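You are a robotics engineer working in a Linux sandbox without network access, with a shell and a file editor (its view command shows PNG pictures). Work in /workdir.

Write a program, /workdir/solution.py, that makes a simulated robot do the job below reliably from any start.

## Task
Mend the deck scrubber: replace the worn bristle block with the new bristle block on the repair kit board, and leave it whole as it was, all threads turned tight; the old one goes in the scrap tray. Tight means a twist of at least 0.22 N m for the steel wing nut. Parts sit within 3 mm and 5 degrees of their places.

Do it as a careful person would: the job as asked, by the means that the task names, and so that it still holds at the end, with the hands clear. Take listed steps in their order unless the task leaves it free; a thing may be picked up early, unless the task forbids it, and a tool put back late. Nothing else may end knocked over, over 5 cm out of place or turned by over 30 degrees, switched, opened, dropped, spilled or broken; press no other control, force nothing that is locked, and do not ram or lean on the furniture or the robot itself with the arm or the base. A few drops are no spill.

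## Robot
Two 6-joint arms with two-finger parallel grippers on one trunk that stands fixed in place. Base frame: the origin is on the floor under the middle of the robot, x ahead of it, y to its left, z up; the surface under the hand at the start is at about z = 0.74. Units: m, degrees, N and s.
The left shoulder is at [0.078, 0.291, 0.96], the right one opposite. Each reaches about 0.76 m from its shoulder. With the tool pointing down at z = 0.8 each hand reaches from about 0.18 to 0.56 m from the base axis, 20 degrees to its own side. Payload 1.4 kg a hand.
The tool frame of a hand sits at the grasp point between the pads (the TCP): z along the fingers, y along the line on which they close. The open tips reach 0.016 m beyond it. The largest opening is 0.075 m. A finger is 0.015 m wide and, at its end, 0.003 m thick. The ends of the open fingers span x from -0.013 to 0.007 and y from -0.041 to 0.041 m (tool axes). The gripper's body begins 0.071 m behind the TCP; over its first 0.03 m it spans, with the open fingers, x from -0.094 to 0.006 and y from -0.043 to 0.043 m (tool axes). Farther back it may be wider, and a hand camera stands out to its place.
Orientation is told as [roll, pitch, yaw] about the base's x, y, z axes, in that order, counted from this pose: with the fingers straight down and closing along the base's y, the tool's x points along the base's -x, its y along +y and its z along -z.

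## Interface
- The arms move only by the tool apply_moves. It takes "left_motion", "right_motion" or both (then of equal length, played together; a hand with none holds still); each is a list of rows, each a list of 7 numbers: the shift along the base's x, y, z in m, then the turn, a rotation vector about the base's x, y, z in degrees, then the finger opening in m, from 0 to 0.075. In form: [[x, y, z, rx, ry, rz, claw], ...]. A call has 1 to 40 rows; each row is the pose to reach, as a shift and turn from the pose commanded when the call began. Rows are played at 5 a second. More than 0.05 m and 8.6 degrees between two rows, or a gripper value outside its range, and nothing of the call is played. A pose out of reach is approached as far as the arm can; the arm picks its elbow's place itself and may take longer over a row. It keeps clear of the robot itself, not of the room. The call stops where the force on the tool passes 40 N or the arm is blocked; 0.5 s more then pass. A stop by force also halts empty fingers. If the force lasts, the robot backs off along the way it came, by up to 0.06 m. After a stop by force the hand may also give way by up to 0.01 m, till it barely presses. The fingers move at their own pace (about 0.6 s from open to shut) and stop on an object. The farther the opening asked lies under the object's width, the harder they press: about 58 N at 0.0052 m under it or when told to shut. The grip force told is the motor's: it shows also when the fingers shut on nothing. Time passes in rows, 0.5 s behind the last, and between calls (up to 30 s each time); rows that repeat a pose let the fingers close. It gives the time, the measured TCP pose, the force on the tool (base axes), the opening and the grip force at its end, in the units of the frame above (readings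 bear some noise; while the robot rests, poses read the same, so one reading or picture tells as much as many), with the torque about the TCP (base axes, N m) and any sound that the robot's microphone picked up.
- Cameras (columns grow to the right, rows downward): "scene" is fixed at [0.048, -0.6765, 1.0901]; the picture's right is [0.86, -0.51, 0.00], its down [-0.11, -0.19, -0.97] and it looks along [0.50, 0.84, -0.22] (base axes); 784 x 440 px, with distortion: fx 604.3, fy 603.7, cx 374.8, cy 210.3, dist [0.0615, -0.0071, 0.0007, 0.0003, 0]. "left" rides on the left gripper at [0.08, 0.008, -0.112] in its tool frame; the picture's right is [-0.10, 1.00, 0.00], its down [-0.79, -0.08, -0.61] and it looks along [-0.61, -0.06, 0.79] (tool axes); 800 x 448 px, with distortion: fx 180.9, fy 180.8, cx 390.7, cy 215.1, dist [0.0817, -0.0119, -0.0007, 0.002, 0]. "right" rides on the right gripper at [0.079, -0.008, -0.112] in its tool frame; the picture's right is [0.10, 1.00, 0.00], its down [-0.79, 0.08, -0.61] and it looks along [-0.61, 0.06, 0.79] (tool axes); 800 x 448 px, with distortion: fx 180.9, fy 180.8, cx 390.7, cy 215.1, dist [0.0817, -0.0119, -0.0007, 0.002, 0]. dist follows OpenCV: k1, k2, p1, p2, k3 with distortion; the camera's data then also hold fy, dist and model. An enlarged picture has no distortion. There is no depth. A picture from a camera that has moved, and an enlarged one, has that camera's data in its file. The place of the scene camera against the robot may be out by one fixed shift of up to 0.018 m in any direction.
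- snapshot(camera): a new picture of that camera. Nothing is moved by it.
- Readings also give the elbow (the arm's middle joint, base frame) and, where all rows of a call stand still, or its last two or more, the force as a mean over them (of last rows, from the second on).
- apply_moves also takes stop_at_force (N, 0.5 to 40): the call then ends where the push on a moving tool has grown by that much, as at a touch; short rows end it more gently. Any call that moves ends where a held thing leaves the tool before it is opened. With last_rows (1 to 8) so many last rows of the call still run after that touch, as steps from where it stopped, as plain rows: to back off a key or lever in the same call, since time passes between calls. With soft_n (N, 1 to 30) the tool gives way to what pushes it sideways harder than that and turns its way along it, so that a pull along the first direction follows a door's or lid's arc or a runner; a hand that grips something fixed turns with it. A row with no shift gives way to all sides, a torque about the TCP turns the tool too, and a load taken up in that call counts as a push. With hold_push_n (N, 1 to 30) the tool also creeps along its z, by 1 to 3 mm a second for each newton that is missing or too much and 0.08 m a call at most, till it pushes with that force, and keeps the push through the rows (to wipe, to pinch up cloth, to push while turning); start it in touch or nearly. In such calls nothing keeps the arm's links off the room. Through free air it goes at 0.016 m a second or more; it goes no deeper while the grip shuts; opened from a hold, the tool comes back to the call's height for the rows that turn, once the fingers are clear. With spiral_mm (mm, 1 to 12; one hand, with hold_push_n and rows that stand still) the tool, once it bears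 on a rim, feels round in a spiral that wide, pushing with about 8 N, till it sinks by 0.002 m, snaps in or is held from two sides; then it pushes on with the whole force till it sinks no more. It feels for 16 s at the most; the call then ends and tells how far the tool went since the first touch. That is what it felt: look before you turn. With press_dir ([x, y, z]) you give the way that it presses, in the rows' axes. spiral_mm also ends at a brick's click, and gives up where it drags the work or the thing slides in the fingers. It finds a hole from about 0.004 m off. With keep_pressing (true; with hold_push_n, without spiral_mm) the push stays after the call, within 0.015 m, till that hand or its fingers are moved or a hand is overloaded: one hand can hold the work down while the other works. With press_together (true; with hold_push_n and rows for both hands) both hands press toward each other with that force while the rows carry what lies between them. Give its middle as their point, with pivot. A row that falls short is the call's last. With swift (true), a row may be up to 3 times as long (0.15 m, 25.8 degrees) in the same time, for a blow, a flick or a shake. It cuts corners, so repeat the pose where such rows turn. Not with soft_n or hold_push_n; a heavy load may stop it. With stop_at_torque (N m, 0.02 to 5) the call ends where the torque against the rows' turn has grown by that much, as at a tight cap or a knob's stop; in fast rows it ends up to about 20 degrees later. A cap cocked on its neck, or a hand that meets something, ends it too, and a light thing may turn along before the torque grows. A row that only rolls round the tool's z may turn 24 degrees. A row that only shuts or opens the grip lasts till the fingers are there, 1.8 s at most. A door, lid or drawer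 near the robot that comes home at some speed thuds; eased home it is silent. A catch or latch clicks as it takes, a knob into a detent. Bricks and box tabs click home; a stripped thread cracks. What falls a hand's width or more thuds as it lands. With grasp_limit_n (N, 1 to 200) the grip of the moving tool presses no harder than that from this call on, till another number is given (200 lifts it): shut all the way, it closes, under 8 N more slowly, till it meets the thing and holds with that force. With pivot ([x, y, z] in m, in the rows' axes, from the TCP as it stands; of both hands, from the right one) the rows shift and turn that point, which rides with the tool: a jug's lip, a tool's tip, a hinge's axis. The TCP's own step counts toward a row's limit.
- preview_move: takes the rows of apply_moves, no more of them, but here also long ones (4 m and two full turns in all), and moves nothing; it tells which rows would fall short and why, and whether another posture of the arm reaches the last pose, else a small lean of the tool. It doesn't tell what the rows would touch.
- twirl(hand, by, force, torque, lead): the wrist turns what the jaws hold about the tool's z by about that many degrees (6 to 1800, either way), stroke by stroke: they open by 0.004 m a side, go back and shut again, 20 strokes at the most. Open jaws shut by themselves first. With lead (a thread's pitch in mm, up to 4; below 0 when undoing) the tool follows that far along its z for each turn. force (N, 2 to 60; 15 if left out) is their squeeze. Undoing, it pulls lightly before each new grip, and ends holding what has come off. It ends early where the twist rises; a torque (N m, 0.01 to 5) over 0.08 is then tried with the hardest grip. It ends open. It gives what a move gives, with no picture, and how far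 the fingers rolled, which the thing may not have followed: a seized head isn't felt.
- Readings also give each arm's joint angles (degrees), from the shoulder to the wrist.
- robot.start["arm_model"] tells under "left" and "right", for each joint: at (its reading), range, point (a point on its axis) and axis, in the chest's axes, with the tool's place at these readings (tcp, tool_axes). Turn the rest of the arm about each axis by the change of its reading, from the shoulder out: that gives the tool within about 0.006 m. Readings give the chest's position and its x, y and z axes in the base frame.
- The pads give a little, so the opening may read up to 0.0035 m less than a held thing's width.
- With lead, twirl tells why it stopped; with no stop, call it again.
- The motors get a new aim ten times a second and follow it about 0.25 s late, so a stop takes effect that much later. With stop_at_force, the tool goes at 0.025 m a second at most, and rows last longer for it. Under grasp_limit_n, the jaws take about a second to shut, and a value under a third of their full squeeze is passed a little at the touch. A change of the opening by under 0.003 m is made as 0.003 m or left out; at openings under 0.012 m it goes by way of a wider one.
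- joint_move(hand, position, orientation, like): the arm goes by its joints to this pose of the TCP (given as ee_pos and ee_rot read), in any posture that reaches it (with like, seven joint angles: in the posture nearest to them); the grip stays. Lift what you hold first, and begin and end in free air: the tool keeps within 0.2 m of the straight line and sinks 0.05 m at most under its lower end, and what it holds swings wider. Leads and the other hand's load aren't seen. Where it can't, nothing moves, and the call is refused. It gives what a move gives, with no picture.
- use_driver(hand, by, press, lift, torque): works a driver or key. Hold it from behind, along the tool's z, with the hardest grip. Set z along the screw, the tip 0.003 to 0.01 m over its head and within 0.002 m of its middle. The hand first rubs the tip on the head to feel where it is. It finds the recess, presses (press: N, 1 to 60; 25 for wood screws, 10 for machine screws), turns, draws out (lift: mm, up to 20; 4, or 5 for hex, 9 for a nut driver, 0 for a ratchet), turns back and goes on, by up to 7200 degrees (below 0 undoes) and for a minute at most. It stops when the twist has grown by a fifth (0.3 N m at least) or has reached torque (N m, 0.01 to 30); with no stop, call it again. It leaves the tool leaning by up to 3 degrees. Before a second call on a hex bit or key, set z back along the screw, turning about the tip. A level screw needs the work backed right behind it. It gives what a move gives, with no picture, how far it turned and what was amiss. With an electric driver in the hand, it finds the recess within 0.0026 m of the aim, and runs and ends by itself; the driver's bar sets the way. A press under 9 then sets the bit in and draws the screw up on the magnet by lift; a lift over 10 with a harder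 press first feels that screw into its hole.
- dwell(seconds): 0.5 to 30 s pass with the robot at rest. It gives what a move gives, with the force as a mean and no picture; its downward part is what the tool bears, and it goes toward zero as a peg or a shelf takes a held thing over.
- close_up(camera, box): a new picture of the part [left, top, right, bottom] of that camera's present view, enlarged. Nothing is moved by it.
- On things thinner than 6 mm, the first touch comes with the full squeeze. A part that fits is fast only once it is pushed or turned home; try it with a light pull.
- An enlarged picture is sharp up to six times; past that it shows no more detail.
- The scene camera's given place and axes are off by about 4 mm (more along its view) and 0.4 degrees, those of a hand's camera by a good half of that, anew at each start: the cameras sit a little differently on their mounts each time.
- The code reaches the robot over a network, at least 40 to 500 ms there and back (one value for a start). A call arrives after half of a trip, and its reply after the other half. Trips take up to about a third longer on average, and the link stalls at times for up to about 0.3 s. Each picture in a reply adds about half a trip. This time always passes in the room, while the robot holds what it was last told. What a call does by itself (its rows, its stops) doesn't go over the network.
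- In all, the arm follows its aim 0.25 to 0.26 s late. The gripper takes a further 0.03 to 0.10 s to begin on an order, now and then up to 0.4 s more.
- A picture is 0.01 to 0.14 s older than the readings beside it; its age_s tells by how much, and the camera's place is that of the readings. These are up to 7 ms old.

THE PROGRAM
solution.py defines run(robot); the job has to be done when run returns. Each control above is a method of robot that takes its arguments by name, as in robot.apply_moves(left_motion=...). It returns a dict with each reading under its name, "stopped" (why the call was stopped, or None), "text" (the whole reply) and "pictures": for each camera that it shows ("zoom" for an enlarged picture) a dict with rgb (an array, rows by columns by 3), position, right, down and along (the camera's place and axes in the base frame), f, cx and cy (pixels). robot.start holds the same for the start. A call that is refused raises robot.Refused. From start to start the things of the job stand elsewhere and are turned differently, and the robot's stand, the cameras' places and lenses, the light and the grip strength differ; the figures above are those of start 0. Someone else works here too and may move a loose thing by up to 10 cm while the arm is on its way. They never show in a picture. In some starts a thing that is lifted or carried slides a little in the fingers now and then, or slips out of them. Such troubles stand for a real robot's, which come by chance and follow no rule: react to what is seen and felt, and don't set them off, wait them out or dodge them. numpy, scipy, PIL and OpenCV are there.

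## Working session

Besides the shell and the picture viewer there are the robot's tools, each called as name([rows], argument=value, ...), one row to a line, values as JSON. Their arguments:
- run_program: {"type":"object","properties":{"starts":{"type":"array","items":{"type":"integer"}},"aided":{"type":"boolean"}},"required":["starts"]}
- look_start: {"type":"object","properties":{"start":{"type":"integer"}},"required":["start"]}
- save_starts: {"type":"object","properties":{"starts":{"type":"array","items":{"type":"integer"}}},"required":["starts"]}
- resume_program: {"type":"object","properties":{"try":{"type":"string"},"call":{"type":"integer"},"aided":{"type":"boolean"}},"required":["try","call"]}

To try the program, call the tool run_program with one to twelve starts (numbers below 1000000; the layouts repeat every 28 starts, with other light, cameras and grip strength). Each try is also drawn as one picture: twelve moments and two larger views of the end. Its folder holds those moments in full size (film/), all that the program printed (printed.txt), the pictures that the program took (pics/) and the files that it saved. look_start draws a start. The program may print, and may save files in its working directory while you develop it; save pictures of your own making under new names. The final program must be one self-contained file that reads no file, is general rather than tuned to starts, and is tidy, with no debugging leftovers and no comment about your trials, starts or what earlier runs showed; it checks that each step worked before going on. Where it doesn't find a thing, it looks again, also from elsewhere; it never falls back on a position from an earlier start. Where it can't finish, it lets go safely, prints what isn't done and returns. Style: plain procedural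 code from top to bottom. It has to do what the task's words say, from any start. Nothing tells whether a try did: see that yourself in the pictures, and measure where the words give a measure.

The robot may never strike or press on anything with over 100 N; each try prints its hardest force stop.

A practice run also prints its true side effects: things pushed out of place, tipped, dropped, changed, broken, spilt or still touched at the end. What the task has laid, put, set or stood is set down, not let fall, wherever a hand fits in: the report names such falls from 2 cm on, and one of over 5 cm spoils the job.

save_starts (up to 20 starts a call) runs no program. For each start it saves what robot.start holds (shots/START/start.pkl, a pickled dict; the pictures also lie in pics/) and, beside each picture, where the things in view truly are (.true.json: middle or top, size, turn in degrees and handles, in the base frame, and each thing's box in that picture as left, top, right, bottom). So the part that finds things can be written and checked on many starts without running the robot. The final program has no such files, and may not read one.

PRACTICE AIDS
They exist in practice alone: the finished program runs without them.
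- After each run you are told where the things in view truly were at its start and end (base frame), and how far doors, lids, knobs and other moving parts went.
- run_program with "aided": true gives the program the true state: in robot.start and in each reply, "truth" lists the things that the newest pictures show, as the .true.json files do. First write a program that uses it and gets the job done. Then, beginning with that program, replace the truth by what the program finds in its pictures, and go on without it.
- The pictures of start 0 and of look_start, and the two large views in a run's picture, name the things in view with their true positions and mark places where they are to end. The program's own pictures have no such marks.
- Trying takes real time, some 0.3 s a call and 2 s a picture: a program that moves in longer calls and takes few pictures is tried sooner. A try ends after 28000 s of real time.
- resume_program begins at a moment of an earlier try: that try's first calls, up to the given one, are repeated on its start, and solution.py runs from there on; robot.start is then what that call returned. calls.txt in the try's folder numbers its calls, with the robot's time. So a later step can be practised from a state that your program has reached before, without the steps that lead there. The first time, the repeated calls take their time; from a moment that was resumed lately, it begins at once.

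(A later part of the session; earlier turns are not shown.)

```bash
sed -n 960,1400p /tmp/final.py
```

```text
            return
        correct(hand, 0.7)
    raise Trouble('the %s does not come up' % part.name)


def haul(hand, *places):
    """Carry the held part through these poses in short legs, with an eye on it; go back a leg if it meets anything."""
    part = hand.load
    for T in places:
        legs = [leg @ inverse(hand.grip) for leg in way(hand, level(part.pose, T[2, 3]) @ hand.grip, T @ hand.grip, 30)]
        for number, leg in enumerate(legs, 1 - len(legs)):
            before = hand.goal
            if move(hand, holding(hand, leg), step=15) or np.linalg.norm(shortfall(hand)[:2]) > 10:
                move(hand, before)
                raise Trouble('the %s has met something on its way' % part.name)
            correct(hand, 0.3)
            if number % 2 == 0:
                see_load(hand)


def lower(hand):
    """Go down until the held part bears on something, then ease the push."""
    pushes = []
    for _ in range(22):
        stopped = move(hand, raised(hand.goal, -3))
        pushes.append(hand.job.reply[hand.name + '_ft_force'][2])
        if stopped or pushes[-1] > max(pushes[0], 0) + 7 or difference(read_pose(hand), hand.command)[2] < -5:
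            break
    move(hand, raised(hand.goal, 0 if stopped else 2.5))


def set_down(hand, spot, claw):
    part = hand.load
    hand.trim[2], hand.put_away = 0, None
    move(hand, holding(hand, raised(spot, 8)), step=5)
    lower(hand)
    part.pose = level(part.pose, spot[2, 3])
    release(hand, claw, 55)
    T, score = see(hand, picture(hand, WORK_VIEW), part, around(part.pose, 4), (5, 5, 5, 2, 2, 8))
    if score < 0.33 or np.linalg.norm(T[:3, 3] - part.pose[:3, 3]) > 16:
        raise lose(part, 'does not lie where it was put')


def let_go(hand):
    """After a mishap: put away what the hand holds, or at least put it down, then open the hand and take it up."""
    with suppress(Trouble):
        if hand.load and hand.put_away:
            hand.put_away(hand.job)
    with suppress(Trouble):
        if hand.load:
            hand.load.lost, hand.trim[2] = True, 0
            lower(hand)
    hand.load = None
    if hand.claw == 0:
        jaws(hand, min(opening(hand) + 10, 75))
    with suppress(Trouble):
        rise(hand)


# ---------------------------------------------------------------- the wing nut
# Its angle is that of the wing which points to the blocks, and grows as it is undone.

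PITCH, NUT_FREE, NUT_HEIGHT, WING, HUB = 1.25, 35.5, 45, 2.8, 15.4
THREAD, TIGHT, WING_TORQUE, HUB_TORQUE = 2200, 0.35, 0.75, {1: 1.5, -1: 1.15}
ON_STUD_SPREAD, NUT_GRIP = (1.5, 1.5, 2, 0.1, 0.1, 10), tool((0, -14, 12), -90, 10)


def wing_grip(job, angle):
    """The near wing between the fingertips; the hand can go right round the stud like this."""
    return place(*job.nut_middle, yaw=angle) @ tool((-14, 0, 12), 0, job.nut_lean)


def hub_grip(job, angle):
    """The hub between the fingertips, so that they drive the wings like a fork."""
    return place(*job.nut_middle, yaw=angle) @ tool((-2, 0, 2), 0, 40, at=TIP_CORNER)


def choose_nut_hand(job):
    for job.nut_lean in (7, 10, 13, 16):
        for hand in job.hands:
            if ease(hand, *[raised(wing_grip(job, angle), 12) for angle in (-98, -45, 0, 45, 78)]) > 30:
                return hand
    raise Trouble('the wing nut is out of reach')


def hub_end(job, sense):
    return sense * min(sense * job.nut_angle + 65, 69)


def hand_for(job, grip, sense):
    """The nut's usual hand, unless the other one is much more at ease through a stroke by the hub."""
    if grip is wing_grip:
        return job.nut_hand
    ends = hub_grip(job, job.nut_angle), hub_grip(job, hub_end(job, sense) + 8 * sense)
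    return max(job.hands, key=lambda hand: ease(hand, *ends) + 45 * (hand is job.nut_hand))


def wind_to(job, angle):
    """Note that the nut has turned to this angle."""
    job.turned += angle - job.nut_angle
    job.nut_middle[2] = np.clip(job.nut_middle[2] + (angle - job.nut_angle) * PITCH / 360, NUT_SEAT, NUT_FREE)
    job.nut_angle = angle
    job.parts['wing nut'].pose = place(z=job.nut_middle[2], yaw=angle + 90)


def see_wings(hand):
    """Look at the nut on the stud. Tells by how much its angle differs from what was thought."""
    job, nut = hand.job, hand.job.parts['wing nut']
    wind_to(job, job.nut_angle)
    view = look(hand)
    guesses = [nut.pose @ place(yaw=turn) for turn in range(0, 180, 12)]
    T = see(hand, view, nut, guesses, ON_STUD_SPREAD, (6, 4, 3, 2))[0]
    guesses = around(T, 1.5) + [T @ place(yaw=-7), T @ place(yaw=7)]
    T, score = see(hand, view, nut, guesses, ON_STUD_SPREAD, (4, 3, 2, 2))
    if score < 0.35 or np.linalg.norm(T[:2, 3]) > 5:
        raise lose(nut, 'does not show on the stud')
    change = wrap(heading(T) - heading(nut.pose), 180)
    job.nut_middle += (T[:3, 3] - (0, 0, 1) - job.nut_middle) * (0.7, 0.7, 0.25)
    wind_to(job, job.nut_angle + change)
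    return change


def go_to_nut(hand, grip):
    take_turn(hand)
    fly(hand, within_reach(hand, raised(grip, 50)))
    see_wings(hand)


def hand_angle(T):
    return wrap(heading(T) + 180)


def resistance(hand, sense):
    return -sense * hand.job.reply[hand.name + '_moment'][2]


def grip_nut(job, sense):
    """Grip the nut for a stroke: by a wing, or if that has just stalled and there is room for it, by the hub."""

    def choice():
        job.nut_angle = wrap(job.nut_angle + 8 + 10 * sense, 180) - 8 - 10 * sense
        return hub_grip if job.effort == 'stalled' and -63 < sense * job.nut_angle < 42 else wing_grip

    def goal():
        return grip(job, job.nut_angle) @ place(yaw=max(0, job.nut_angle - 83))

    for _ in range(7):
        grip = choice()
        hand = hand_for(job, grip, sense)
        hand.claw = 22 if grip is hub_grip else 13
        if np.linalg.norm(true_pose(hand)[:2, 3]) > 160:
            go_to_nut(hand, goal())
            continue
        travel(hand, raised(goal(), 24))
        if abs(see_wings(hand)) < 10 and choice() is grip and grasp(hand, goal(), HUB if grip is hub_grip else WING):
            hand.width = opening(hand)
            return hand, grip
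    raise Trouble('the fingers do not get hold of the wing nut')


def wind(hand, grip, end, limit):
    """Turn the hand about the stud to `end`. Tells whether the nut withstood `limit` (N m) or pried the fingers."""
    job, sense, wary = hand.job, np.sign(end - hand_angle(hand.goal)), 0
    while sense * (end - hand_angle(hand.goal)) > 1:
        angle = hand_angle(hand.goal)
        if wary <= 0 and abs(resistance(hand, sense)) < 0.3 * limit and abs(end - angle) > 20:
            rows = np.linspace(angle, end, int(abs(end - angle) / (6 if grip is wing_grip else 3)) + 2)[1:]
            wary = 3 * move(hand, *[grip(job, row) for row in rows], stop_at_torque=0.33 * limit)
        elif move(hand, grip(job, angle + np.clip(end - angle, -2.5, 2.5))):
            return True
        else:
            wary -= 1
        pried = grip is wing_grip and opening(hand) > hand.width + 1.1
        if resistance(hand, sense) > (0.25 if pried else limit):
            return True
    return False


def holds_fast(hand):
    """A tight nut withstands the way back too, unlike one that has caught on a block. It is then turned tight again."""
    angle, limit = hand_angle(hand.goal), max(0.7 * resistance(hand, -1), 0.35)
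    return wind(hand, wing_grip, angle + 27, limit) and wind(hand, wing_grip, angle - 10, WING_TORQUE)


def stroke(job, sense):
    """Grip the nut, turn it on and let go. Gives the twist that it withstood if it is tight, and else 0.

    Near their seat the wings may catch on the corners of the blocks, and then need the stronger grip."""
    (hand, grip), withstood = grip_nut(job, sense), 0
    if grip is wing_grip:
        stalled = wind(hand, grip, 90 * sense - 8, WING_TORQUE) or resistance(hand, sense) > 0.5
        if sense < 0 and stalled and job.effort and job.nut_angle - hand_angle(hand.goal) < 30:
            if abs(job.nut_angle) > 65 or holds_fast(hand):
                withstood = resistance(hand, sense)
        job.effort = 'stalled' if stalled else None
    else:
        end = hub_end(job, sense)
        if not wind(hand, grip, end, HUB_TORQUE[sense]) and resistance(hand, sense) > 0.35:
            wind(hand, grip, end + 5 * sense, HUB_TORQUE[sense])
        job.effort = 'forced'
    reached = hand_angle(true_pose(hand))
    if grip is hub_grip:
        reached -= sense * min(20, abs(reached - job.nut_angle))
    wind_to(job, reached)
    hand.goal = grip(job, reached)
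    release(hand, 22 if grip is hub_grip else 13, 24)
    return withstood


def headway(job, complaint):
    """Allow one stroke after another for as long as they get the nut on."""
    turned = []
    while len(turned) < 6 or len(turned) < 30 and abs(turned[-1] - turned[-6]) > 20:
        yield
        turned.append(job.turned)
    raise Trouble(complaint)


def unscrew(job):
    """Turn the nut until its thread has run out and its wings stand along the bar."""
    go_to_nut(job.nut_hand, wing_grip(job, -90))
    for _ in headway(job, 'the wing nut does not come loose'):
        if job.turned > THREAD + 70 and abs(wrap(job.nut_angle - 85, 180)) < 12:
            break
        stroke(job, 1)
    job.turned -= 200


def tighten(job):
    """Turn the nut down until it is tight. If it binds high up on the stud it sits askew, and is turned back first."""
    go_to_nut(job.nut_hand, wing_grip(job, -90))
    for _ in headway(job, 'the wing nut does not get tight'):
        sense = -1
        if job.effort and job.nut_middle[2] > NUT_SEAT + 4:
            sense, job.effort = 1, None
        withstood = stroke(job, sense)
        if withstood > TIGHT:
            print('The wing nut is tight: it withstands %.2f N m.' % withstood)
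            return


def on_stud(nut):
    return np.linalg.norm(nut.pose[:2, 3]) < 3 and nut.pose[2, 3] < STUD_TOP - 0.9


def find_nut(job):
    nut = job.parts['wing nut']
    if nut.lost:
        find(job.nut_hand, nut, by_edges, 0.5, *[place(z=job.nut_middle[2], yaw=turn) for turn in range(0, 180, 15)])


def nut_spot(job):
    """A place for the nut that is out of the way of the bar and the blocks."""
    return place(-25, 60, PLATE_TOP) if job.slot < 0 else place(-68, 170, 0)


def pick_nut(job):
    """Take the nut by its far wing, which leaves it in the camera's sight, and lift it higher than the stud."""
    hand, nut = job.nut_hand, job.parts['wing nut']
    hand.claw = 13
    for height in (50, 24, 24, 24):
        nut.pose = place(*nut.pose[:3, 3], wrap(heading(nut.pose) - 75, 180) + 75)
        fly(hand, raised(nut.pose @ NUT_GRIP, height))
        guesses = [guess @ place(yaw=turn) for guess in around(nut.pose, 3) for turn in (-12, 0, 12)]
        T, score = see(hand, look(hand), nut, guesses, (4, 4, 0.3, 0.1, 0.1, 10))
        if score < 0.4:
            raise lose(nut, 'is not where it was')
        nut.pose = level(T, nut.pose[2, 3])
        if height < 50 and grasp(hand, nut.pose @ NUT_GRIP, WING):
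            take(hand, nut, NUT_GRIP, TIP_VIEW, (3, 3, 3, 3, 3, 3))
            lift(hand, NUT_HEIGHT)
            hand.put_away = lay_nut_aside
            return
    raise Trouble('the fingers do not get hold of the wing nut')


def lay_nut_aside(job):
    hand, nut = job.nut_hand, job.parts['wing nut']
    lift(hand, NUT_HEIGHT)
    haul(hand, place(-25, nut.pose[1, 3], NUT_HEIGHT), level(nut_spot(job), 34))
    set_down(hand, nut_spot(job), 13)


def take_nut_off(job):
    nut = job.parts['wing nut']
    find_nut(job)
    if on_stud(nut):
        unscrew(job)
    if np.linalg.norm(nut.pose[:3, 3] - nut_spot(job)[:3, 3]) > 10:
        pick_nut(job)
        lay_nut_aside(job)


def set_nut_on_stud(job):
    hand, nut = job.nut_hand, job.parts['wing nut']
    over = place(z=STUD_TOP + 4)
    pick_nut(job)
    haul(hand, place(-25, 0, NUT_HEIGHT), place(z=NUT_HEIGHT))
    for _ in range(4):
        check_grip(hand)
        for _ in range(3):
            settle(hand, holding(hand, over), 0.4)
            look(hand)
            see_load(hand)
            if np.linalg.norm(nut.pose[:2, 3]) < 0.7:
                break
        move(hand, holding(hand, place(z=NUT_FREE - 2)), step=1.5)
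        look(hand)
        see_load(hand)
        if on_stud(nut):
            return release(hand, 13, 24)
        lift(hand, NUT_HEIGHT)
    raise Trouble('the wing nut does not go onto the stud')


def put_nut_back(job):
    find_nut(job)
    if not on_stud(job.parts['wing nut']):
        set_nut_on_stud(job)
    tighten(job)


# ---------------------------------------------------------------- the clamp bar
# In its place the blocks leave room for the fingers only at its ends, and it is too heavy to be carried by one end.
# So its left end is raised over the stud and swung out about the right pin; there it can be taken by its middle.
# A stance is the bar's swing and pitch about that pin, and the lean of the fingers, between which the bar pivots.

BAR_MIDDLE, BAR_WIDTH, BAR_HEIGHT, BAR_SPREAD = tool((0, 0, 3.5), -90, 15), 21.5, 41, (5, 5, 5, 4, 8, 4)
END_PINCH, PAD = (0, 118, 7), (0.5, 0, 13.5)
SWING, OVER_STUD, RESTING, SLANTED, UPRIGHT = 20, 13, -3.5, 38, 20


def swung(swing, pitch):
    return place(0, -PIN_Y, BAR_SEAT, swing) @ pose(rotation([pitch, 0, 0])) @ place(0, PIN_Y)


def hanging(swing):
    """The bar with one end on the right pin and the other on the board, rolled off the edge of the holder."""
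    return swung(swing, RESTING) @ pose(rotation([0, -12, 0]))


def propped(job, swing):
    """The bar with one end on the right pin, lying on whatever is in its way."""
    points = lattice(10, 90, 3) + (0, 32, 0)
    floor = heights(job, job.parts['clamp bar'], carry(swung(swing, 0), points))
    return swung(swing, np.degrees(np.arctan((floor - BAR_SEAT) / (points[:, 1] + PIN_Y))).max())


def end_grip(lean):
    return tool(END_PINCH, -90, lean, at=PAD)


def stance_of(bar):
    along = bar.pose[:3, 1]
    swing = np.degrees(np.arctan2(-along[0], along[1]))
    return np.array([swing, np.degrees(np.arcsin(along[2])), SLANTED if swing < 12 else UPRIGHT])


def unrolled(bar):
    swing, pitch, _ = stance_of(bar)
    return place(*bar.pose[:3, 3], swing) @ pose(rotation([pitch, 0, 0]))


def on_pin(bar):
    x, y, z = carry(bar.pose, (0, -PIN_Y, 0))
    return np.hypot(x, y + PIN_Y) < 6 and z < 29.5


def in_place(bar):
    ends = [(0, -PIN_Y, 0), (0, PIN_Y, 0)]
    return (np.abs(carry(bar.pose, ends) - carry(swung(0, 0), ends)) < (6, 8, 11)).all()


def note_bar(bar, T):
    bar.pose, bar.lost = T @ place(yaw=180 * (T[1, 1] < 0)), False
    bar.fixed = in_place(bar)
    if bar.fixed:
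        bar.pose = swung(0, 0)


def shows_bar(hand, view):
    """Fit the bar to a view. A picture tells its height poorly, so poses in which it is held up are preferred."""
    job, bar = hand.job, hand.job.parts['clamp bar']
    T, score = see(hand, view, bar, around(bar.pose, 5), BAR_SPREAD, (14, 8, 5, 3, 2))
    afar, merit = see(hand, view, bar, [T] + by_colour(hand, view, bar, level(T, 0)), BAR_SPREAD, (24, 14, 8, 5, 3, 2))
    if merit > score + 0.04:
        T, score = afar, merit
    if score < 0.55 or T[2, 2] < 0.85 or T[2, 3] < TABLE_TOP - 4:
        return False
    note_bar(bar, T)
    if not bar.fixed:
        swing, sight = stance_of(bar)[0], T[:3, 3] - inverse(view['frame'])[:3, 3]
        seats = [hanging(swing), propped(job, swing)]
        seats += [resting(job, bar, place(*sight * farther) @ bar.pose) for farther in (0, 0.04, 0.08)]
        fits = [see(hand, view, bar, around(seat, 1.5), (3, 3, 1, 1, 2, 2), (5, 3, 2)) for seat in seats]
        note_bar(bar, max(fits + [(T, score - 0.05)], key=lambda found: found[1])[0])
    return True


def see_bar(job, height=70):
    hand, bar = job.left, job.parts['clamp bar']
    bar.fixed = False
    fly(hand, within_reach(hand, raised(unrolled(bar) @ BAR_MIDDLE, height)))
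    if not shows_bar(hand, look(hand)):
        raise lose(bar, 'is not where it was')


def find_bar(job):
    hand, bar = job.left, job.parts['clamp bar']
    hand.claw = 35
    if bar.lost and not any(shows_bar(hand, view) for view, _ in views_of(hand, bar)):
        raise Trouble('the clamp bar is nowhere to be seen')


def take_bar_end(job):
    """Take the bar's end so lightly that its other end stays down. Gives the stance in which it was taken."""
    hand, bar = job.left, job.parts['clamp bar']
    stance = stance_of(bar)
    goal, hand.claw = unrolled(bar) @ end_grip(stance[2]), 33
    fly(hand, raised(goal, 60))
    look(hand)
    for depth in (0, 0, 0) if bar.fixed else 11 * abs(bar.pose[2, 0]) + np.array([1, 4, 7]):
        fly(hand, raised(goal, 24 - depth))
        look(hand)
        if grasp(hand, raised(goal, -depth), BAR_WIDTH + 1, 22):
            take(hand, bar, end_grip(stance[2]), WORK_VIEW, BAR_SPREAD)
            return stance
    raise Trouble('the fingers do not get hold of the clamp bar')


def guide_bar(job, first, last, step):
    """Lead the held end of the bar about the right pin, from one stance to another."""
    hand = job.left
    slide = np.linalg.norm(carry(true_pose(hand), PAD) - (0, -PIN_Y, BAR_SEAT)) - END_PINCH[1] - PIN_Y
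    stances = np.linspace(first, last, 2 if first is last else 5)[1:]
    hand.held = inverse(end_grip(last[2]))
    goals = [swung(swing, pitch) @ place(y=np.clip(slide, -3, 2)) @ end_grip(lean) for swing, pitch, lean in stances]
    stopped = move(hand, *goals, step=step, turn=3)
    if stopped or np.linalg.norm(shortfall(hand)[:2]) > 10:
        raise Trouble('the clamp bar does not swing freely')
```

```bash
sed -n 1400,1831p /tmp/final.py
```

```text
def hold_bar_at(job, stance):
    look(job.left)
    for _ in range(2):
        guide_bar(job, stance, stance, 4)
        correct(job.left, 0.45)


def swing_bar(job, swing):
    """Raise the bar's left end higher than the stud and swing it to this angle. Gives the stance it then has."""
    stance = take_bar_end(job)
    high, there = (stance[0], OVER_STUD, SLANTED), (swing, OVER_STUD, SLANTED)
    guide_bar(job, stance, high, 4)
    hold_bar_at(job, high)
    for first, last in zip(np.linspace(high, there, 4), np.linspace(high, there, 4)[1:]):
        guide_bar(job, first, last, 8)
    return there


def swing_bar_out(job):
    hand = job.left
    guide_bar(job, swing_bar(job, SWING), (SWING, RESTING + 1, UPRIGHT), 5)
    hand.trim[2] = 0
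    lower(hand)
    release(hand, 35, 30)
    job.parts['clamp bar'].pose = hanging(SWING)


def swing_bar_in(job):
    hand, bar = job.left, job.parts['clamp bar']
    high, half, low = swing_bar(job, 0), (0, 6, SLANTED), (0, -0.8, SLANTED)
    for _ in range(3):
        for above, below in ((high, half), (half, low)):
            hold_bar_at(job, above)
            guide_bar(job, above, below, 3)
        if bar.pose[2, 3] < BAR_SEAT + 6:
            bar.pose = swung(0, 0)
            return release(hand, 30, 50)
        guide_bar(job, low, high, 4)
    raise Trouble('the clamp bar does not go down over the stud')


def pick_bar(job):
    """Take the bar by its middle and lift it higher than the pins."""
    hand, bar = job.left, job.parts['clamp bar']
    for hand.claw, depth in ((35, 0), (29, 0), (29, 4)):
        see_bar(job, 24)
        if grasp(hand, raised(unrolled(bar) @ BAR_MIDDLE, -depth), BAR_WIDTH):
            take(hand, bar, BAR_MIDDLE, LOW_VIEW, BAR_SPREAD, lay_bar_aside)
            see_load(hand)
            return lift(hand, BAR_HEIGHT)
    raise Trouble('the fingers do not get hold of the clamp bar')


def lay_bar_aside(job):
    hand, spot = job.left, place(-77, 0, 0)
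    if hand.load.pose[2, 3] < BAR_HEIGHT - 3:
        lift(hand, BAR_HEIGHT)
    haul(hand, level(spot, BAR_HEIGHT))
    set_down(hand, spot, 35)


def hang_bar_on_pin(job):
    hand, bar = job.left, job.parts['clamp bar']
    over = swung(SWING, 0)
    pick_bar(job)
    haul(hand, level(over, BAR_HEIGHT))
    for _ in range(4):
        check_grip(hand)
        for _ in range(4):
            settle(hand, holding(hand, level(over, 38)))
            look(hand)
            see_load(hand)
            miss = carry(bar.pose, (0, -PIN_Y, 0)) - (0, -PIN_Y, 38)
            if np.linalg.norm(miss * (1, 1, 0.25)) < 1.3:
                break
        move(hand, holding(hand, raised(over, 3)), step=2)
        look(hand)
        see_load(hand)
        if on_pin(bar):
            move(hand, holding(hand, swung(SWING, RESTING)), step=3)
            release(hand, 35, 40)
            bar.pose = hanging(SWING)
            return
        lift(hand, BAR_HEIGHT)
    raise Trouble('the clamp bar does not go onto its pin')


def take_bar_off(job):
    bar = job.parts['clamp bar']
    if not bar.fixed:
        find_bar(job)
        see_bar(job)
    if on_pin(bar) and stance_of(bar)[0] < SWING - 3:
        swing_bar_out(job)
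        see_bar(job)
    if carry(bar.pose, (0, -PIN_Y, 0))[0] > -55 or bar.pose[2, 3] > 5:
        pick_bar(job)
        lay_bar_aside(job)


def put_bar_back(job):
    bar = job.parts['clamp bar']
    find_bar(job)
    see_bar(job)
    if not on_pin(bar):
        hang_bar_on_pin(job)
        see_bar(job)
    if on_pin(bar) and not in_place(bar):
        swing_bar_in(job)
        see_bar(job)
    if not in_place(bar):
        raise Trouble('the clamp bar is not in its place')


# ---------------------------------------------------------------- the bristle blocks

LEANS = (20, 25, 30, 35, 40, 45)
BLOCK_WIDTH, BLOCK_LENGTH, BLOCK_SPREAD, HELD_SPREAD = 32.2, 58.6, (5, 5, 6, 1, 1, 8), (4, 3, 4, 3, 5, 3)
MOUTH_X, CLEAR_X, WORN_HEIGHT, NEW_HEIGHT, STAND = -31, -54, 45, 27, place(-38, -205)


def block_grip(yaw, lean):
    return tool((9, 0, 15.5), yaw, lean)


def in_slot(job, x, z=0):
    return place(x, job.slot, PLATE_TOP + z)


def entered(job, block):
    """Whether a block lies in the slot or at its mouth."""
    x, y, z = block.pose[:3, 3]
    return x > MOUTH_X - 6 and abs(y - job.slot) < 8 and z < PLATE_TOP + 9 and abs(heading(block.pose)) < 15


def slot_ease(job, hand, lean):
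    places = (SEATED_X + 10, 0), (SEATED_X, 24), (SEATED_X - 15, 48), (CLEAR_X, 35)
    return ease(hand, *[in_slot(job, x, z) @ block_grip(0, lean) for x, z in places])


def easiest(options):
    """The first of the options at which the arm is at ease, or else the best of them."""
    option = max(options, key=lambda option: min(options[option], 46))
    if options[option] < 25:
        raise Trouble('a block is out of reach')
    return option


def take_block_in_slot(job, hand, block):
    grip, hand.claw = block_grip(0, easiest({lean: slot_ease(job, hand, lean) for lean in LEANS})), 41
    for back, height in [(15, 48)] + [(0, 24)] * 3:
        fly(hand, place(-back, 0, height) @ block.pose @ grip)
        view = look(hand)
        if not block.fixed:
            block.pose = see(hand, view, block, around(block.pose, 3), (6, 2, 1, 1, 1, 3))[0]
        if not back and grasp(hand, block.pose @ grip, BLOCK_WIDTH, 18):
            take(hand, block, grip, WORK_VIEW, HELD_SPREAD)
            hand.held = inverse(true_pose(hand)) @ block.pose
            return
    raise Trouble('the fingers do not get hold of the %s' % block.name)


def slide(job, hand, x, z):
    """Slide the held block along its slot, and ease off if it jams."""
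    before = hand.goal
    stopped = move(hand, holding(hand, in_slot(job, x, z)), step=4)
    if stopped or abs(shortfall(hand)[0]) > 13:
        move(hand, before)
        raise Trouble('the %s jams in the slot' % hand.load.name)


def draw_out(job, hand):
    """Draw the held block out of the slot and clear of the holder."""
    block = hand.load
    for x, z in ((14, 0.5), (-6, 2), (MOUTH_X, 4)):
        if x < block.pose[0, 3]:
            slide(job, hand, x, z)
            correct(hand, 0.4)
    jaws(hand, 0)
    for _ in range(4):
        look(hand)
        see_load(hand)
        if block.pose[0, 3] < -24:
            return move(hand, holding(hand, in_slot(job, CLEAR_X, 12)))
        correct(hand, 0.4)
        slide(job, hand, MOUTH_X, 2)
    raise Trouble('the %s does not slide out' % block.name)


def claw_for(yaw):
    return 72 if yaw % 180 else 48


def comfort(job, hand, block, T, yaw, lean):
    """The arm's ease at a grip on a block at T; 0 if the open hand or its camera would come too near to anything."""
    goal = T @ block_grip(yaw, lean)
    fingers = corners(finger_shape(claw_for(yaw)))
    body = [(x, y, z) for x in (-94, -40, 6) for y in (-43, 0, 43) for z in (-71, -100)]
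    camera = [(x, y, z) for x in (40, 70, 98) for y in (-28, 0, 28) for z in (-95, -130)]
    points = carry(goal, np.vstack([fingers, body, camera]))
    gaps = [(carry(inverse(other.pose), points) @ body.planes[:, :3].T + body.planes[:, 3]).max(1).min()
            for other in known_parts(job, block) for body in other.shape]
    return ease(hand, goal, raised(goal, 52)) if min(*gaps, points[:, 2].min() - TABLE_TOP) > 3 else 0


def block_grips(job, hand, block):
    return {(yaw, lean): comfort(job, hand, block, block.pose, yaw, lean)
            for lean in LEANS for yaw in (0, 180, 90, -90)}


def find_block(job, hand, block):
    if block.lost:
        find(hand, block, by_colour, 0.42, *[in_slot(job, x) for x in range(MOUTH_X, 38, 6)])


def see_block(hand, block):
    """Look from close by whether a block still lies where it was."""
    view = picture(hand, WORK_VIEW)
    T, merit = nearby(hand, view, block, block.pose)
    T, score = see(hand, view, block, around(T, 2.5), BLOCK_SPREAD, (8, 5, 3, 2))
    if merit < 0.2 or score < 0.35 or np.linalg.norm(difference(block.pose, T)) > 20:
        raise lose(block, 'is not where it was')
    block.pose = T


def pick_block(job, hand, block, plan, put_away):
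    """Take a block that lies free, by the grip that `plan` chooses."""
    yaw, lean = plan(job)
    grip, hand.claw = block_grip(yaw, lean), claw_for(yaw)
    for _ in range(3):
        fly(hand, within_reach(hand, raised(block.pose @ grip, 80)))
        see_block(hand, block)
        travel(hand, raised(block.pose @ grip, 52))
        see_block(hand, block)
        correct(hand, 0.8)
        move(hand, raised(block.pose @ grip, 28), step=8)
        if grasp(hand, block.pose @ grip, BLOCK_LENGTH if yaw % 180 else BLOCK_WIDTH):
            take(hand, block, grip, WORK_VIEW, HELD_SPREAD, put_away)
            return see_load(hand)
    raise Trouble('the fingers do not get hold of the %s' % block.name)


def see_tray(job, view, T):
    """Where near T the tray shows in a view, and the merit of that."""
    tray = job.parts['scrap tray']
    for reach, step, turns in ((150, 10, range(-90, 90, 15)), (12, 2, range(-12, 13, 3))):
        T, merit = search(view, TRAY, T, screens(job.left, view, tray), reach, step, turns)
    return place(*T[:3, 3], wrap(heading(T), 180)), merit


def find_tray(job):
    tray = job.parts['scrap tray']
    for view, there in views_of(job.left, tray):
        T, merit = see_tray(job, view, place(*there[:3, 3]))
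        if merit > 0.5:
            tray.pose, tray.lost = T, False
            return
    raise Trouble('the scrap tray is nowhere to be seen')


def in_tray(job, block):
    flange = carry(inverse(job.parts['scrap tray'].pose) @ block.pose, block.shape[0].points)
    return (np.abs(flange) < (78, 63, 20)).all()


def lay_in_tray(job):
    hand, worn, tray = job.left, job.left.load, job.parts['scrap tray']
    along_hand = place(yaw=-hand_angle(hand.grip))
    lift(hand, WORN_HEIGHT)
    if worn.pose[1, 3] < 150:
        haul(hand, place(CLEAR_X, 165, WORN_HEIGHT) @ along_hand)
        T, merit = see_tray(job, picture(hand, WIDE_VIEW), tray.pose)
        if merit > 0.5 and np.linalg.norm(T[:2, 3] - tray.pose[:2, 3]) > 35:
            tray.pose = T
    spot = raised(tray.pose, TRAY_FLOOR) @ along_hand
    haul(hand, level(spot, WORN_HEIGHT - 3))
    set_down(hand, spot, min(75, hand.width + 14))


def scrap_worn_block(job):
    hand, worn = job.left, job.parts['worn block']
    find_tray(job)
    find_block(job, hand, worn)
    if entered(job, worn):
        take_block_in_slot(job, hand, worn)
        draw_out(job, hand)
        hand.put_away = lay_in_tray
        lay_in_tray(job)
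    elif not in_tray(job, worn):
        pick_block(job, hand, worn, lambda job: easiest(block_grips(job, hand, worn)), lay_in_tray)
        lay_in_tray(job)
    find_tray(job)
    if not in_tray(job, worn):
        raise Trouble('the worn block is not in the tray')


def plan_new_block(job):
    """A grip on the new block that serves for the slot, or else one to stand it, better turned, beside the holder."""
    hand, block = job.right, job.parts['new block']
    grips = block_grips(job, hand, block)
    direct = {(0, lean): min(grips[0, lean], slot_ease(job, hand, lean)) for lean in LEANS}
    for bend in (34, 26):
        job.stand, job.regrip = STAND, max(direct.values()) < bend
        if not job.regrip:
            return easiest(direct)
        for turn in sorted(range(-150, 151, 15), key=abs):
            job.stand = STAND @ place(yaw=turn)
            for grip in grips:
                if grips[grip] > bend and comfort(job, hand, block, job.stand, *grip) > bend:
                    return grip
    raise Trouble('the new block is out of reach')


def stand_new_block(job):
    """Stand the new block on the board beside the holder."""
    hand, block = job.right, job.parts['new block']
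    if entered(job, block):
        draw_out(job, hand)
    if block.pose[1, 3] > -150 and block.pose[0, 3] < -35:
        haul(hand, place(CLEAR_X, -180, NEW_HEIGHT))
    haul(hand, level(job.stand, NEW_HEIGHT))
    set_down(hand, job.stand, min(75, hand.width + 14))


def bring_to_slot(job):
    hand, block = job.right, job.parts['new block']
    for y, box in ((min(block.pose[1, 3], -185), None), (-150, WIDE_VIEW), (job.slot, WORK_VIEW)):
        haul(hand, place(CLEAR_X, y, NEW_HEIGHT))
        check_grip(hand)
        if box:
            look(hand, box)
    for x, z in ((CLEAR_X + 10, 8), (MOUTH_X, 5)):
        settle(hand, holding(hand, in_slot(job, x, z)), 0.8)
        look(hand)
        see_load(hand)
        check_grip(hand)
    move(hand, holding(hand, in_slot(job, MOUTH_X, -1)), step=2)
    jaws(hand, 0, 15)


def push_home(job):
    hand, block = job.right, job.parts['new block']
    for x in (-20, -10, 0, 15, 30):
        if x > block.pose[0, 3]:
            slide(job, hand, x, -1)
    move(hand, holding(hand, in_slot(job, SEATED_X + 10, -1)), step=4)
    look(hand)
    see_load(hand)
    hand.goal = true_pose(hand)
    release(hand, 41, 24)
    move(hand, place(-15, 0, 24) @ hand.goal)
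    T, score = see(hand, look(hand), block, around(block.pose, 2), (4, 1, 1, 1, 1, 1))
    x, y, z = T[:3, 3] - in_slot(job, SEATED_X)[:3, 3]
    if score < 0.35 or x < -1.5 or abs(y) > 3 or z > 4:
        raise Trouble('the new block is not home')
    block.pose, block.fixed, block.lost = in_slot(job, SEATED_X), True, False


def fit_new_block(job):
    hand, block = job.right, job.parts['new block']
    find_block(job, hand, block)
    if entered(job, block):
        take_block_in_slot(job, hand, block)
        return push_home(job)
    for _ in range(4):
        pick_block(job, hand, block, plan_new_block, stand_new_block)
        lift(hand, max(NEW_HEIGHT, block.pose[2, 3] + 8))
        if not job.regrip:
            bring_to_slot(job)
            return push_home(job)
        stand_new_block(job)
    raise Trouble('the new block cannot be turned to face the slot')


# ---------------------------------------------------------------- the job

def get_ready(job):
    """Find the scrubber with both hands, and the slot with the worn block."""
    new_part(job, 'board', BOARD, place())
    new_part(job, 'holder', HOLDER, place(), True)
    new_part(job, 'clamp bar', BAR, place(z=BAR_SEAT), True)
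    new_part(job, 'wing nut', NUT, place(z=NUT_SEAT))
    new_part(job, 'scrap tray', TRAY, place(20, 220)).lost = True
    new_part(job, 'new block', NEW_BLOCK, place(20, -220)).lost = True
    for slot in SLOTS:
        new_part(job, slot, NEW_BLOCK, place(SEATED_X, slot, PLATE_TOP), True)
    for hand in job.hands:
        park(hand)
    for hand in job.hands:
        jaws(hand, 75)
        calibrate(hand)
        view = find_holder(hand)
        if not job.slot:
            job.slot = worn_slot(view)
            new_part(job, 'worn block', WORN_BLOCK, job.parts.pop(job.slot).pose, True)
        park(hand)
    job.nut_hand = choose_nut_hand(job)


def attempt(job, step):
    """Do a step with one hand while the other keeps away. After a mishap it starts over from what is then seen."""
    hand = job.right if step is fit_new_block else job.nut_hand if step in (take_nut_off, put_nut_back) else job.left
    for tries_left in range(6, -1, -1):
        try:
            take_turn(hand)
            return step(job)
        except Trouble as trouble:
            for each in job.hands:
                let_go(each)
            if not tries_left:
                raise
            print('Taking up the step again, because %s.' % trouble)


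def run(robot):
    job = SimpleNamespace(robot=robot, reply=robot.start, parts={}, slot=None, stand=STAND, regrip=False,
                          nut_middle=np.array([0, 0, NUT_SEAT]), nut_angle=-90, turned=0, effort=None)
    job.left, job.right = job.hands = new_hand(job, 'left', 1), new_hand(job, 'right', -1)
    steps = [take_nut_off, take_bar_off, scrap_worn_block, fit_new_block, put_bar_back, put_nut_back]
    try:
        get_ready(job)
        while steps:
            attempt(job, steps[0])
            steps.pop(0)
    except Trouble as trouble:
        print('Not done, because %s: %s.' % (trouble, ', '.join(step.__name__.replace('_', ' ') for step in steps)))
    for hand in job.hands:
        with suppress(Trouble):
            park(hand)
```

```bash
cd /workdir/dev/s; cat ov.py jumps.py; python3 ov.py 049_start7027 98 114 162; ls /workdir/runs | tail -30
```

```text
exec(open('/workdir/dev/s/pre.py').read())
log=load(sys.argv[1]); idx=[int(i) for i in sys.argv[2:]]
sheet([label(draw(view_of(log[i]),scene_of(log[i])),f"{i} {log[i]['hand']} {log[i]['tag']} t={log[i]['t']} {log[i]['score']:.2f}") for i in idx],min(2,len(idx)))
import sys,re,glob,numpy as np
for run in sorted(sum([glob.glob(f'/workdir/runs/{a}*/notes.txt') for a in sys.argv[1:]],[])):
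    t=None
    for l in open(run):
        m=re.match(r'\s+#\d+ c(\d+) t(\d+)',l)
        if m: t=m.groups()
        m=re.match(r'\s+held (.*?) \[(.*?)\] all \[(.*?)\] w (\S+) at \[(.*?)\]',l)
        if m:
            d=np.array(m.group(2).split(),float); a=np.array(m.group(3).split(),float)
            big = np.abs(d[:3]).max()>(6.5 if 'bar' in m.group(1) else 3) or np.abs(d[3:]).max()>4.5
            if big: print(run.split('/')[-2],t,l.strip()[:170])
048_start50026
048_start50027
048_start50028
048_start50029
048_start50030
048_start50031
049_start50024
049_start50030
049_start7002
049_start7006
049_start7008
049_start7022
049_start7023
049_start7024
049_start7025
049_start7026
049_start7027
049_start82
050_start8012
050_start8013
050_start8014
050_start8015
050_start8016
050_start8017
050_start8018
050_start8019
050_start8020
050_start8021
050_start8022
050_start8023
```

View /tmp/m.png

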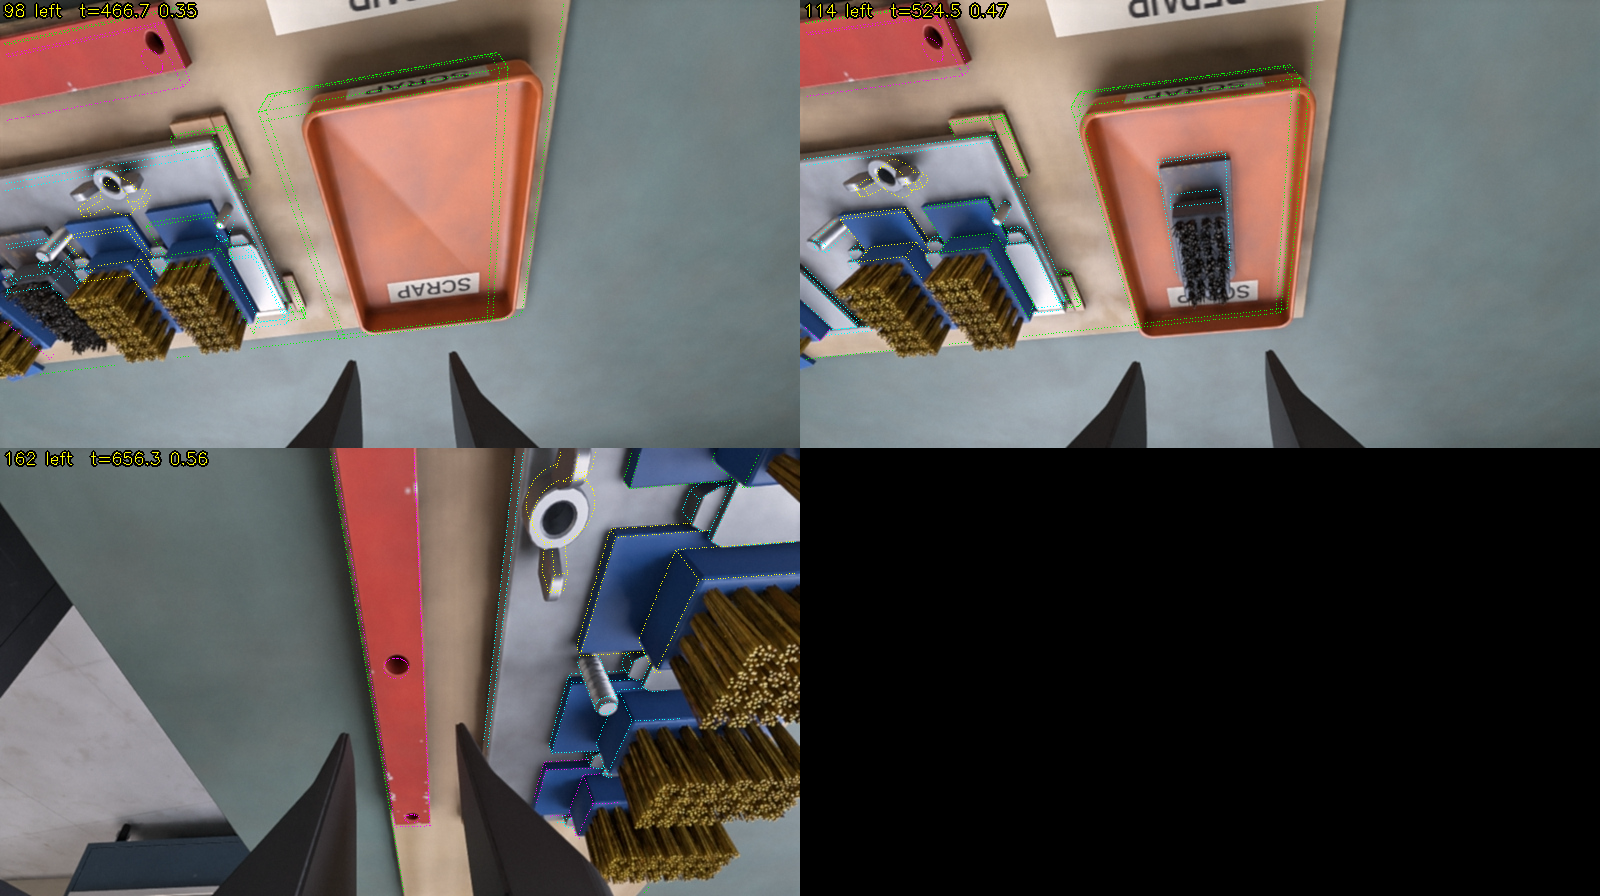

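```bash
cd /workdir/dev/s; cat x_dbg.py; grep -n "DBG" c_vision.py d_arm.py e_find.py | cut -c1-220; cat pre.py
```

```text
import pickle
np.set_printoptions(precision=2, suppress=True, linewidth=170)
LOG = []; RAW = []; CALLS = [0]; RESUME = None
NOTES = open('notes.txt', 'w') if 'glob' not in dir() else None
def note(*a):
    print(*[(round(float(v), 2) if isinstance(v, (float, np.floating)) else v) for v in a], file=NOTES, flush=True)
def record(hand, view, tag='', over={}, score=None):
    job = hand.job
    if 'png' not in view: view['png'] = cv2.imencode('.jpg', view['rgb'], [cv2.IMWRITE_JPEG_QUALITY, 97, cv2.IMWRITE_JPEG_SAMPLING_FACTOR, cv2.IMWRITE_JPEG_SAMPLING_FACTOR_444])[1]
    parts = {k: (over.get(k, true_pose(hand) @ hand.held if p is hand.load else p.pose).copy(), p.fixed) for k, p in job.parts.items()}
    LOG.append(dict(tag=tag, hand=hand.name, png=view['png'], view={k: view[k] for k in ('f', 'cx', 'cy', 'frame', 'position', 'right', 'down', 'along') if k in view}, mount=hand.mount, w=opening(hand),
                    score=view.get('score', 0) if score is None else score, parts=parts, t=job.reply['time'], load=hand.load and hand.load.name, call=CALLS[0]))
    print('      #%d c%d t%.0f' % (len(LOG) - 1, CALLS[0], job.reply['time']), file=NOTES, flush=True)
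def raw(hand):
    r = hand.job.reply
    RAW.append(dict(hand=hand.name, call=CALLS[0], cmd=hand.command.copy(), r={k: v for k, v in r.items() if k not in ('pictures', 'truth')}))
    if r.get('sound') or r['stopped'] and 'torque' not in r['stopped']: note('EVENT', CALLS[0], r['time'], r.get('sound'), r['stopped'])
def dump():
    pickle.dump(RAW, open('raw.pkl', 'wb')); pickle.dump(LOG, open('log.pkl', 'wb'))
def scene_shot(job, P, w, tag):
    if not hasattr(job, 'sc'): job.sc = {k: v for k, v in job.robot.snapshot(camera='scene')['pictures']['scene'].items() if k != 'rgb'}
    c = carry(inverse(camera_pose(job.sc)) @ holder_frame(job.left), P); u, v = project(job.sc, c); k = job.sc['f'] * w / c[2] / 2
    r = job.robot.close_up(camera='scene', box=[int(x) for x in (max(0, u - k), max(0, v - k * .56), min(784, u + k), min(440, v + k * .56))])
    job.n = getattr(job, 'n', 0) + 1
    cv2.imwrite(f's{job.n:03d}_{tag}.png', r['pictures']['zoom']['rgb'][..., ::-1]); return r
def show(hand, tag=''):
    r = hand.job.reply; n = hand.name; R = holder_frame(hand)[:3, :3]
    note(tag, 't', r['time'], 'tip', carry(true_pose(hand), FINGERTIP), 'yaw', wrap(heading(true_pose(hand)) + 180), 'lag', R.T @ difference(read_pose(hand), hand.command)[:3], 'F', R.T @ r[n + '_ft_force'], 'w', opening(hand), r[n + '_finger_force'], r['stopped'] or '', r.get('sound') or '')
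class Counting:
    def __init__(self, robot): self.r = robot; self.Refused = robot.Refused; self.start = robot.start
    def __getattr__(self, name):
        def call(**k):
            CALLS[0] += 1
            if CALLS[0] > 1350: note('TROUBLE call cap'); raise RuntimeError('call cap')
            return getattr(self.r, name)(**k)
        return call
def checkpoint(job, tag):
    robot, reply = job.robot, job.reply; job.robot = None; job.reply = {k: v for k, v in reply.items() if k != 'pictures'}
    funs = [getattr(h, 'put_away', None) for h in job.hands]
    for h, fn in zip(job.hands, funs): h.put_away = fn and fn.__name__
    pickle.dump((job, CALLS[0]), open(f'cp_{tag}.pkl', 'wb')); job.robot, job.reply = robot, reply
    for h, fn in zip(job.hands, funs): h.put_away = fn
    note('CHECKPOINT', tag, 'call', CALLS[0], 't', reply['time'])
INJECT = None; DROP = {}
def inject(hand, name=None):
    if not INJECT: return
    job = hand.job
    if not DROP:
        rng = np.random.default_rng(int(abs(np.sum(job.robot.start['pictures']['scene']['rgb'][::7, ::7].astype(int)))) + INJECT[0] if 'pictures' in job.robot.start and 'scene' in job.robot.start['pictures'] else INJECT[0])
        for n_, (p, lo, hi) in INJECT[1].items(): DROP[n_] = int(rng.integers(lo, hi + 1)) if rng.random() < p else -1
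        note('DROP PLAN', DROP)
    name = name or hand.load.name
    if name in DROP:
        DROP[name] -= 1
        if DROP[name] == -1:
            note('INJECTED DROP', name, untwist(hand.load.pose))
            w = (opening(hand) + 6) / 1000
            job.robot.apply_moves(**{hand.name + '_motion': [[0] * 6 + [w]] * 3})
            job.reply = job.robot.apply_moves(**{hand.name + '_motion': [[0] * 7] * 4})
def resumed(robot, job):
    if not RESUME:
        job.robot = Counting(robot); job.next = 0
        return job
    job, CALLS[0] = pickle.load(open(f'/workdir/runs/{RESUME[0]}/cp_{RESUME[1]}.pkl', 'rb')); job.robot = Counting(robot)
    job.parts['board'].shape = BOARD; job.parts['wing nut'].shape = NUT
    for h in job.hands: h.put_away = getattr(h, 'put_away', None) and globals()[h.put_away]
    note('restored', job.reply['time'], robot.start['time']); return job
def tru(job, name, cam='scene'):
    r = job.robot.snapshot(camera=cam)
    return [(carry(inverse(holder_frame(job.left)), np.array(t['centre']) * 1000), t['yaw'], t.get('tilt')) for t in r['truth'] if t['name'] == name]


d_arm.py:88:        raw(hand)  # DBG
d_arm.py:153:            note('BLOCKED', miss, hand.job.reply['text'][-300:].replace('\n', ' '))  # DBG
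d_arm.py:229:    note('   descend', difference(true_pose(hand), goal)[:3])  # DBG
d_arm.py:238:    show(hand, 'MISSED')  # DBG
e_find.py:33:        note('mount', hand.name, untwist(inverse(view['frame'] @ true_pose(hand)) @ mount), score)  # DBG
e_find.py:74:        note('look skipped', len(outline(view, assembly(hand.job), view['frame'], hand_screens(hand))[0])); record(hand, view)  # DBG
e_find.py:82:    note('look', hand.name, difference(true_pose(hand), inverse(frame) @ hand.mount), np.array([f[1] for f in fits]), count)  # DBG
e_find.py:83:    view['score'] = score  # DBG
e_find.py:87:    record(hand, view)  # DBG
e_find.py:106:    note('brass', brass)  # DBG
e_find.py:121:        note('holder', hand.name, T[:3, 3], heading(T), merit)  # DBG
e_find.py:144:    note('see', part.name, untwist(T), score)  # DBG
e_find.py:145:    record(hand, view, part.name, {part.name: T}, score)  # DBG
e_find.py:193:    note('   merits', np.array([merit for _, merit in found]))  # DBG
e_find.py:206:    note('   merits', np.array([merit for merit, _ in found]))  # DBG
import glob, sys, time, json
for f in ['a_math.py','b_model.py','c_vision.py','d_arm.py','e_find.py']+sorted(glob.glob('/workdir/dev/s/f[0-9]_*.py'))+['x_dbg.py']:
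    exec(open(f if f[0]=='/' else '/workdir/dev/s/'+f).read())
def load(run): return pickle.load(open(glob.glob(f'/workdir/runs/{run}/log.pkl')[0],'rb'))
def view_of(e):
    v=dict(e['view']); v['rgb']=cv2.imdecode(e['png'],1); return v
def shape_of(k): return {'holder':HOLDER,'board':BOARD,'clamp bar':BAR,'wing nut':NUT,'worn block':WORN_BLOCK,'scrap tray':TRAY}.get(k,NEW_BLOCK)
def scene_of(e,frame=None,without=None):
    frame=e['view']['frame'] if frame is None else frame
    return [(shape_of(k),frame@p[0]) for k,p in e['parts'].items() if k!=without]+[(finger_shape(e['w'],1.5),e['mount'])]
def draw(view, scene, scale=1):
    im = cv2.resize(view['rgb'][..., ::-1], None, fx=scale, fy=scale, interpolation=cv2.INTER_CUBIC)
    for i, (shape, T) in enumerate(scene):
        if shape is TRAY: shape=[solid(b.points) for b in shape]
        if not any(b.edges for b in shape): continue
        P, _ = outline(view, shape, T, scene[:i] + scene[i + 1:], gap=3)
        col = [(0, 255, 0), (255, 255, 0), (255, 0, 255), (0, 255, 255)][i % 4]
        for u, v in (project(view, carry(T, P)) + 0.5) * scale - 0.5:
            im[int(round(v)):int(round(v)) + scale, int(round(u)):int(round(u)) + scale] = col
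    return im
def sheet(ims,cols,out='/tmp/m.png',width=None):
    ims=list(ims); width=width or ims[0].shape[1]; h=int(ims[0].shape[0]*width/ims[0].shape[1])
    ims=[cv2.resize(i,(width,h),interpolation=cv2.INTER_AREA) for i in ims]
    while len(ims)%cols: ims.append(np.zeros_like(ims[0]))
    cv2.imwrite(out,np.vstack([np.hstack(ims[i:i+cols]) for i in range(0,len(ims),cols)]))
def label(im,t):
    im=np.ascontiguousarray(im); cv2.putText(im,str(t),(3,16),0,0.55,(0,0,0),3); cv2.putText(im,str(t),(3,16),0,0.55,(0,255,255),1); return im
```

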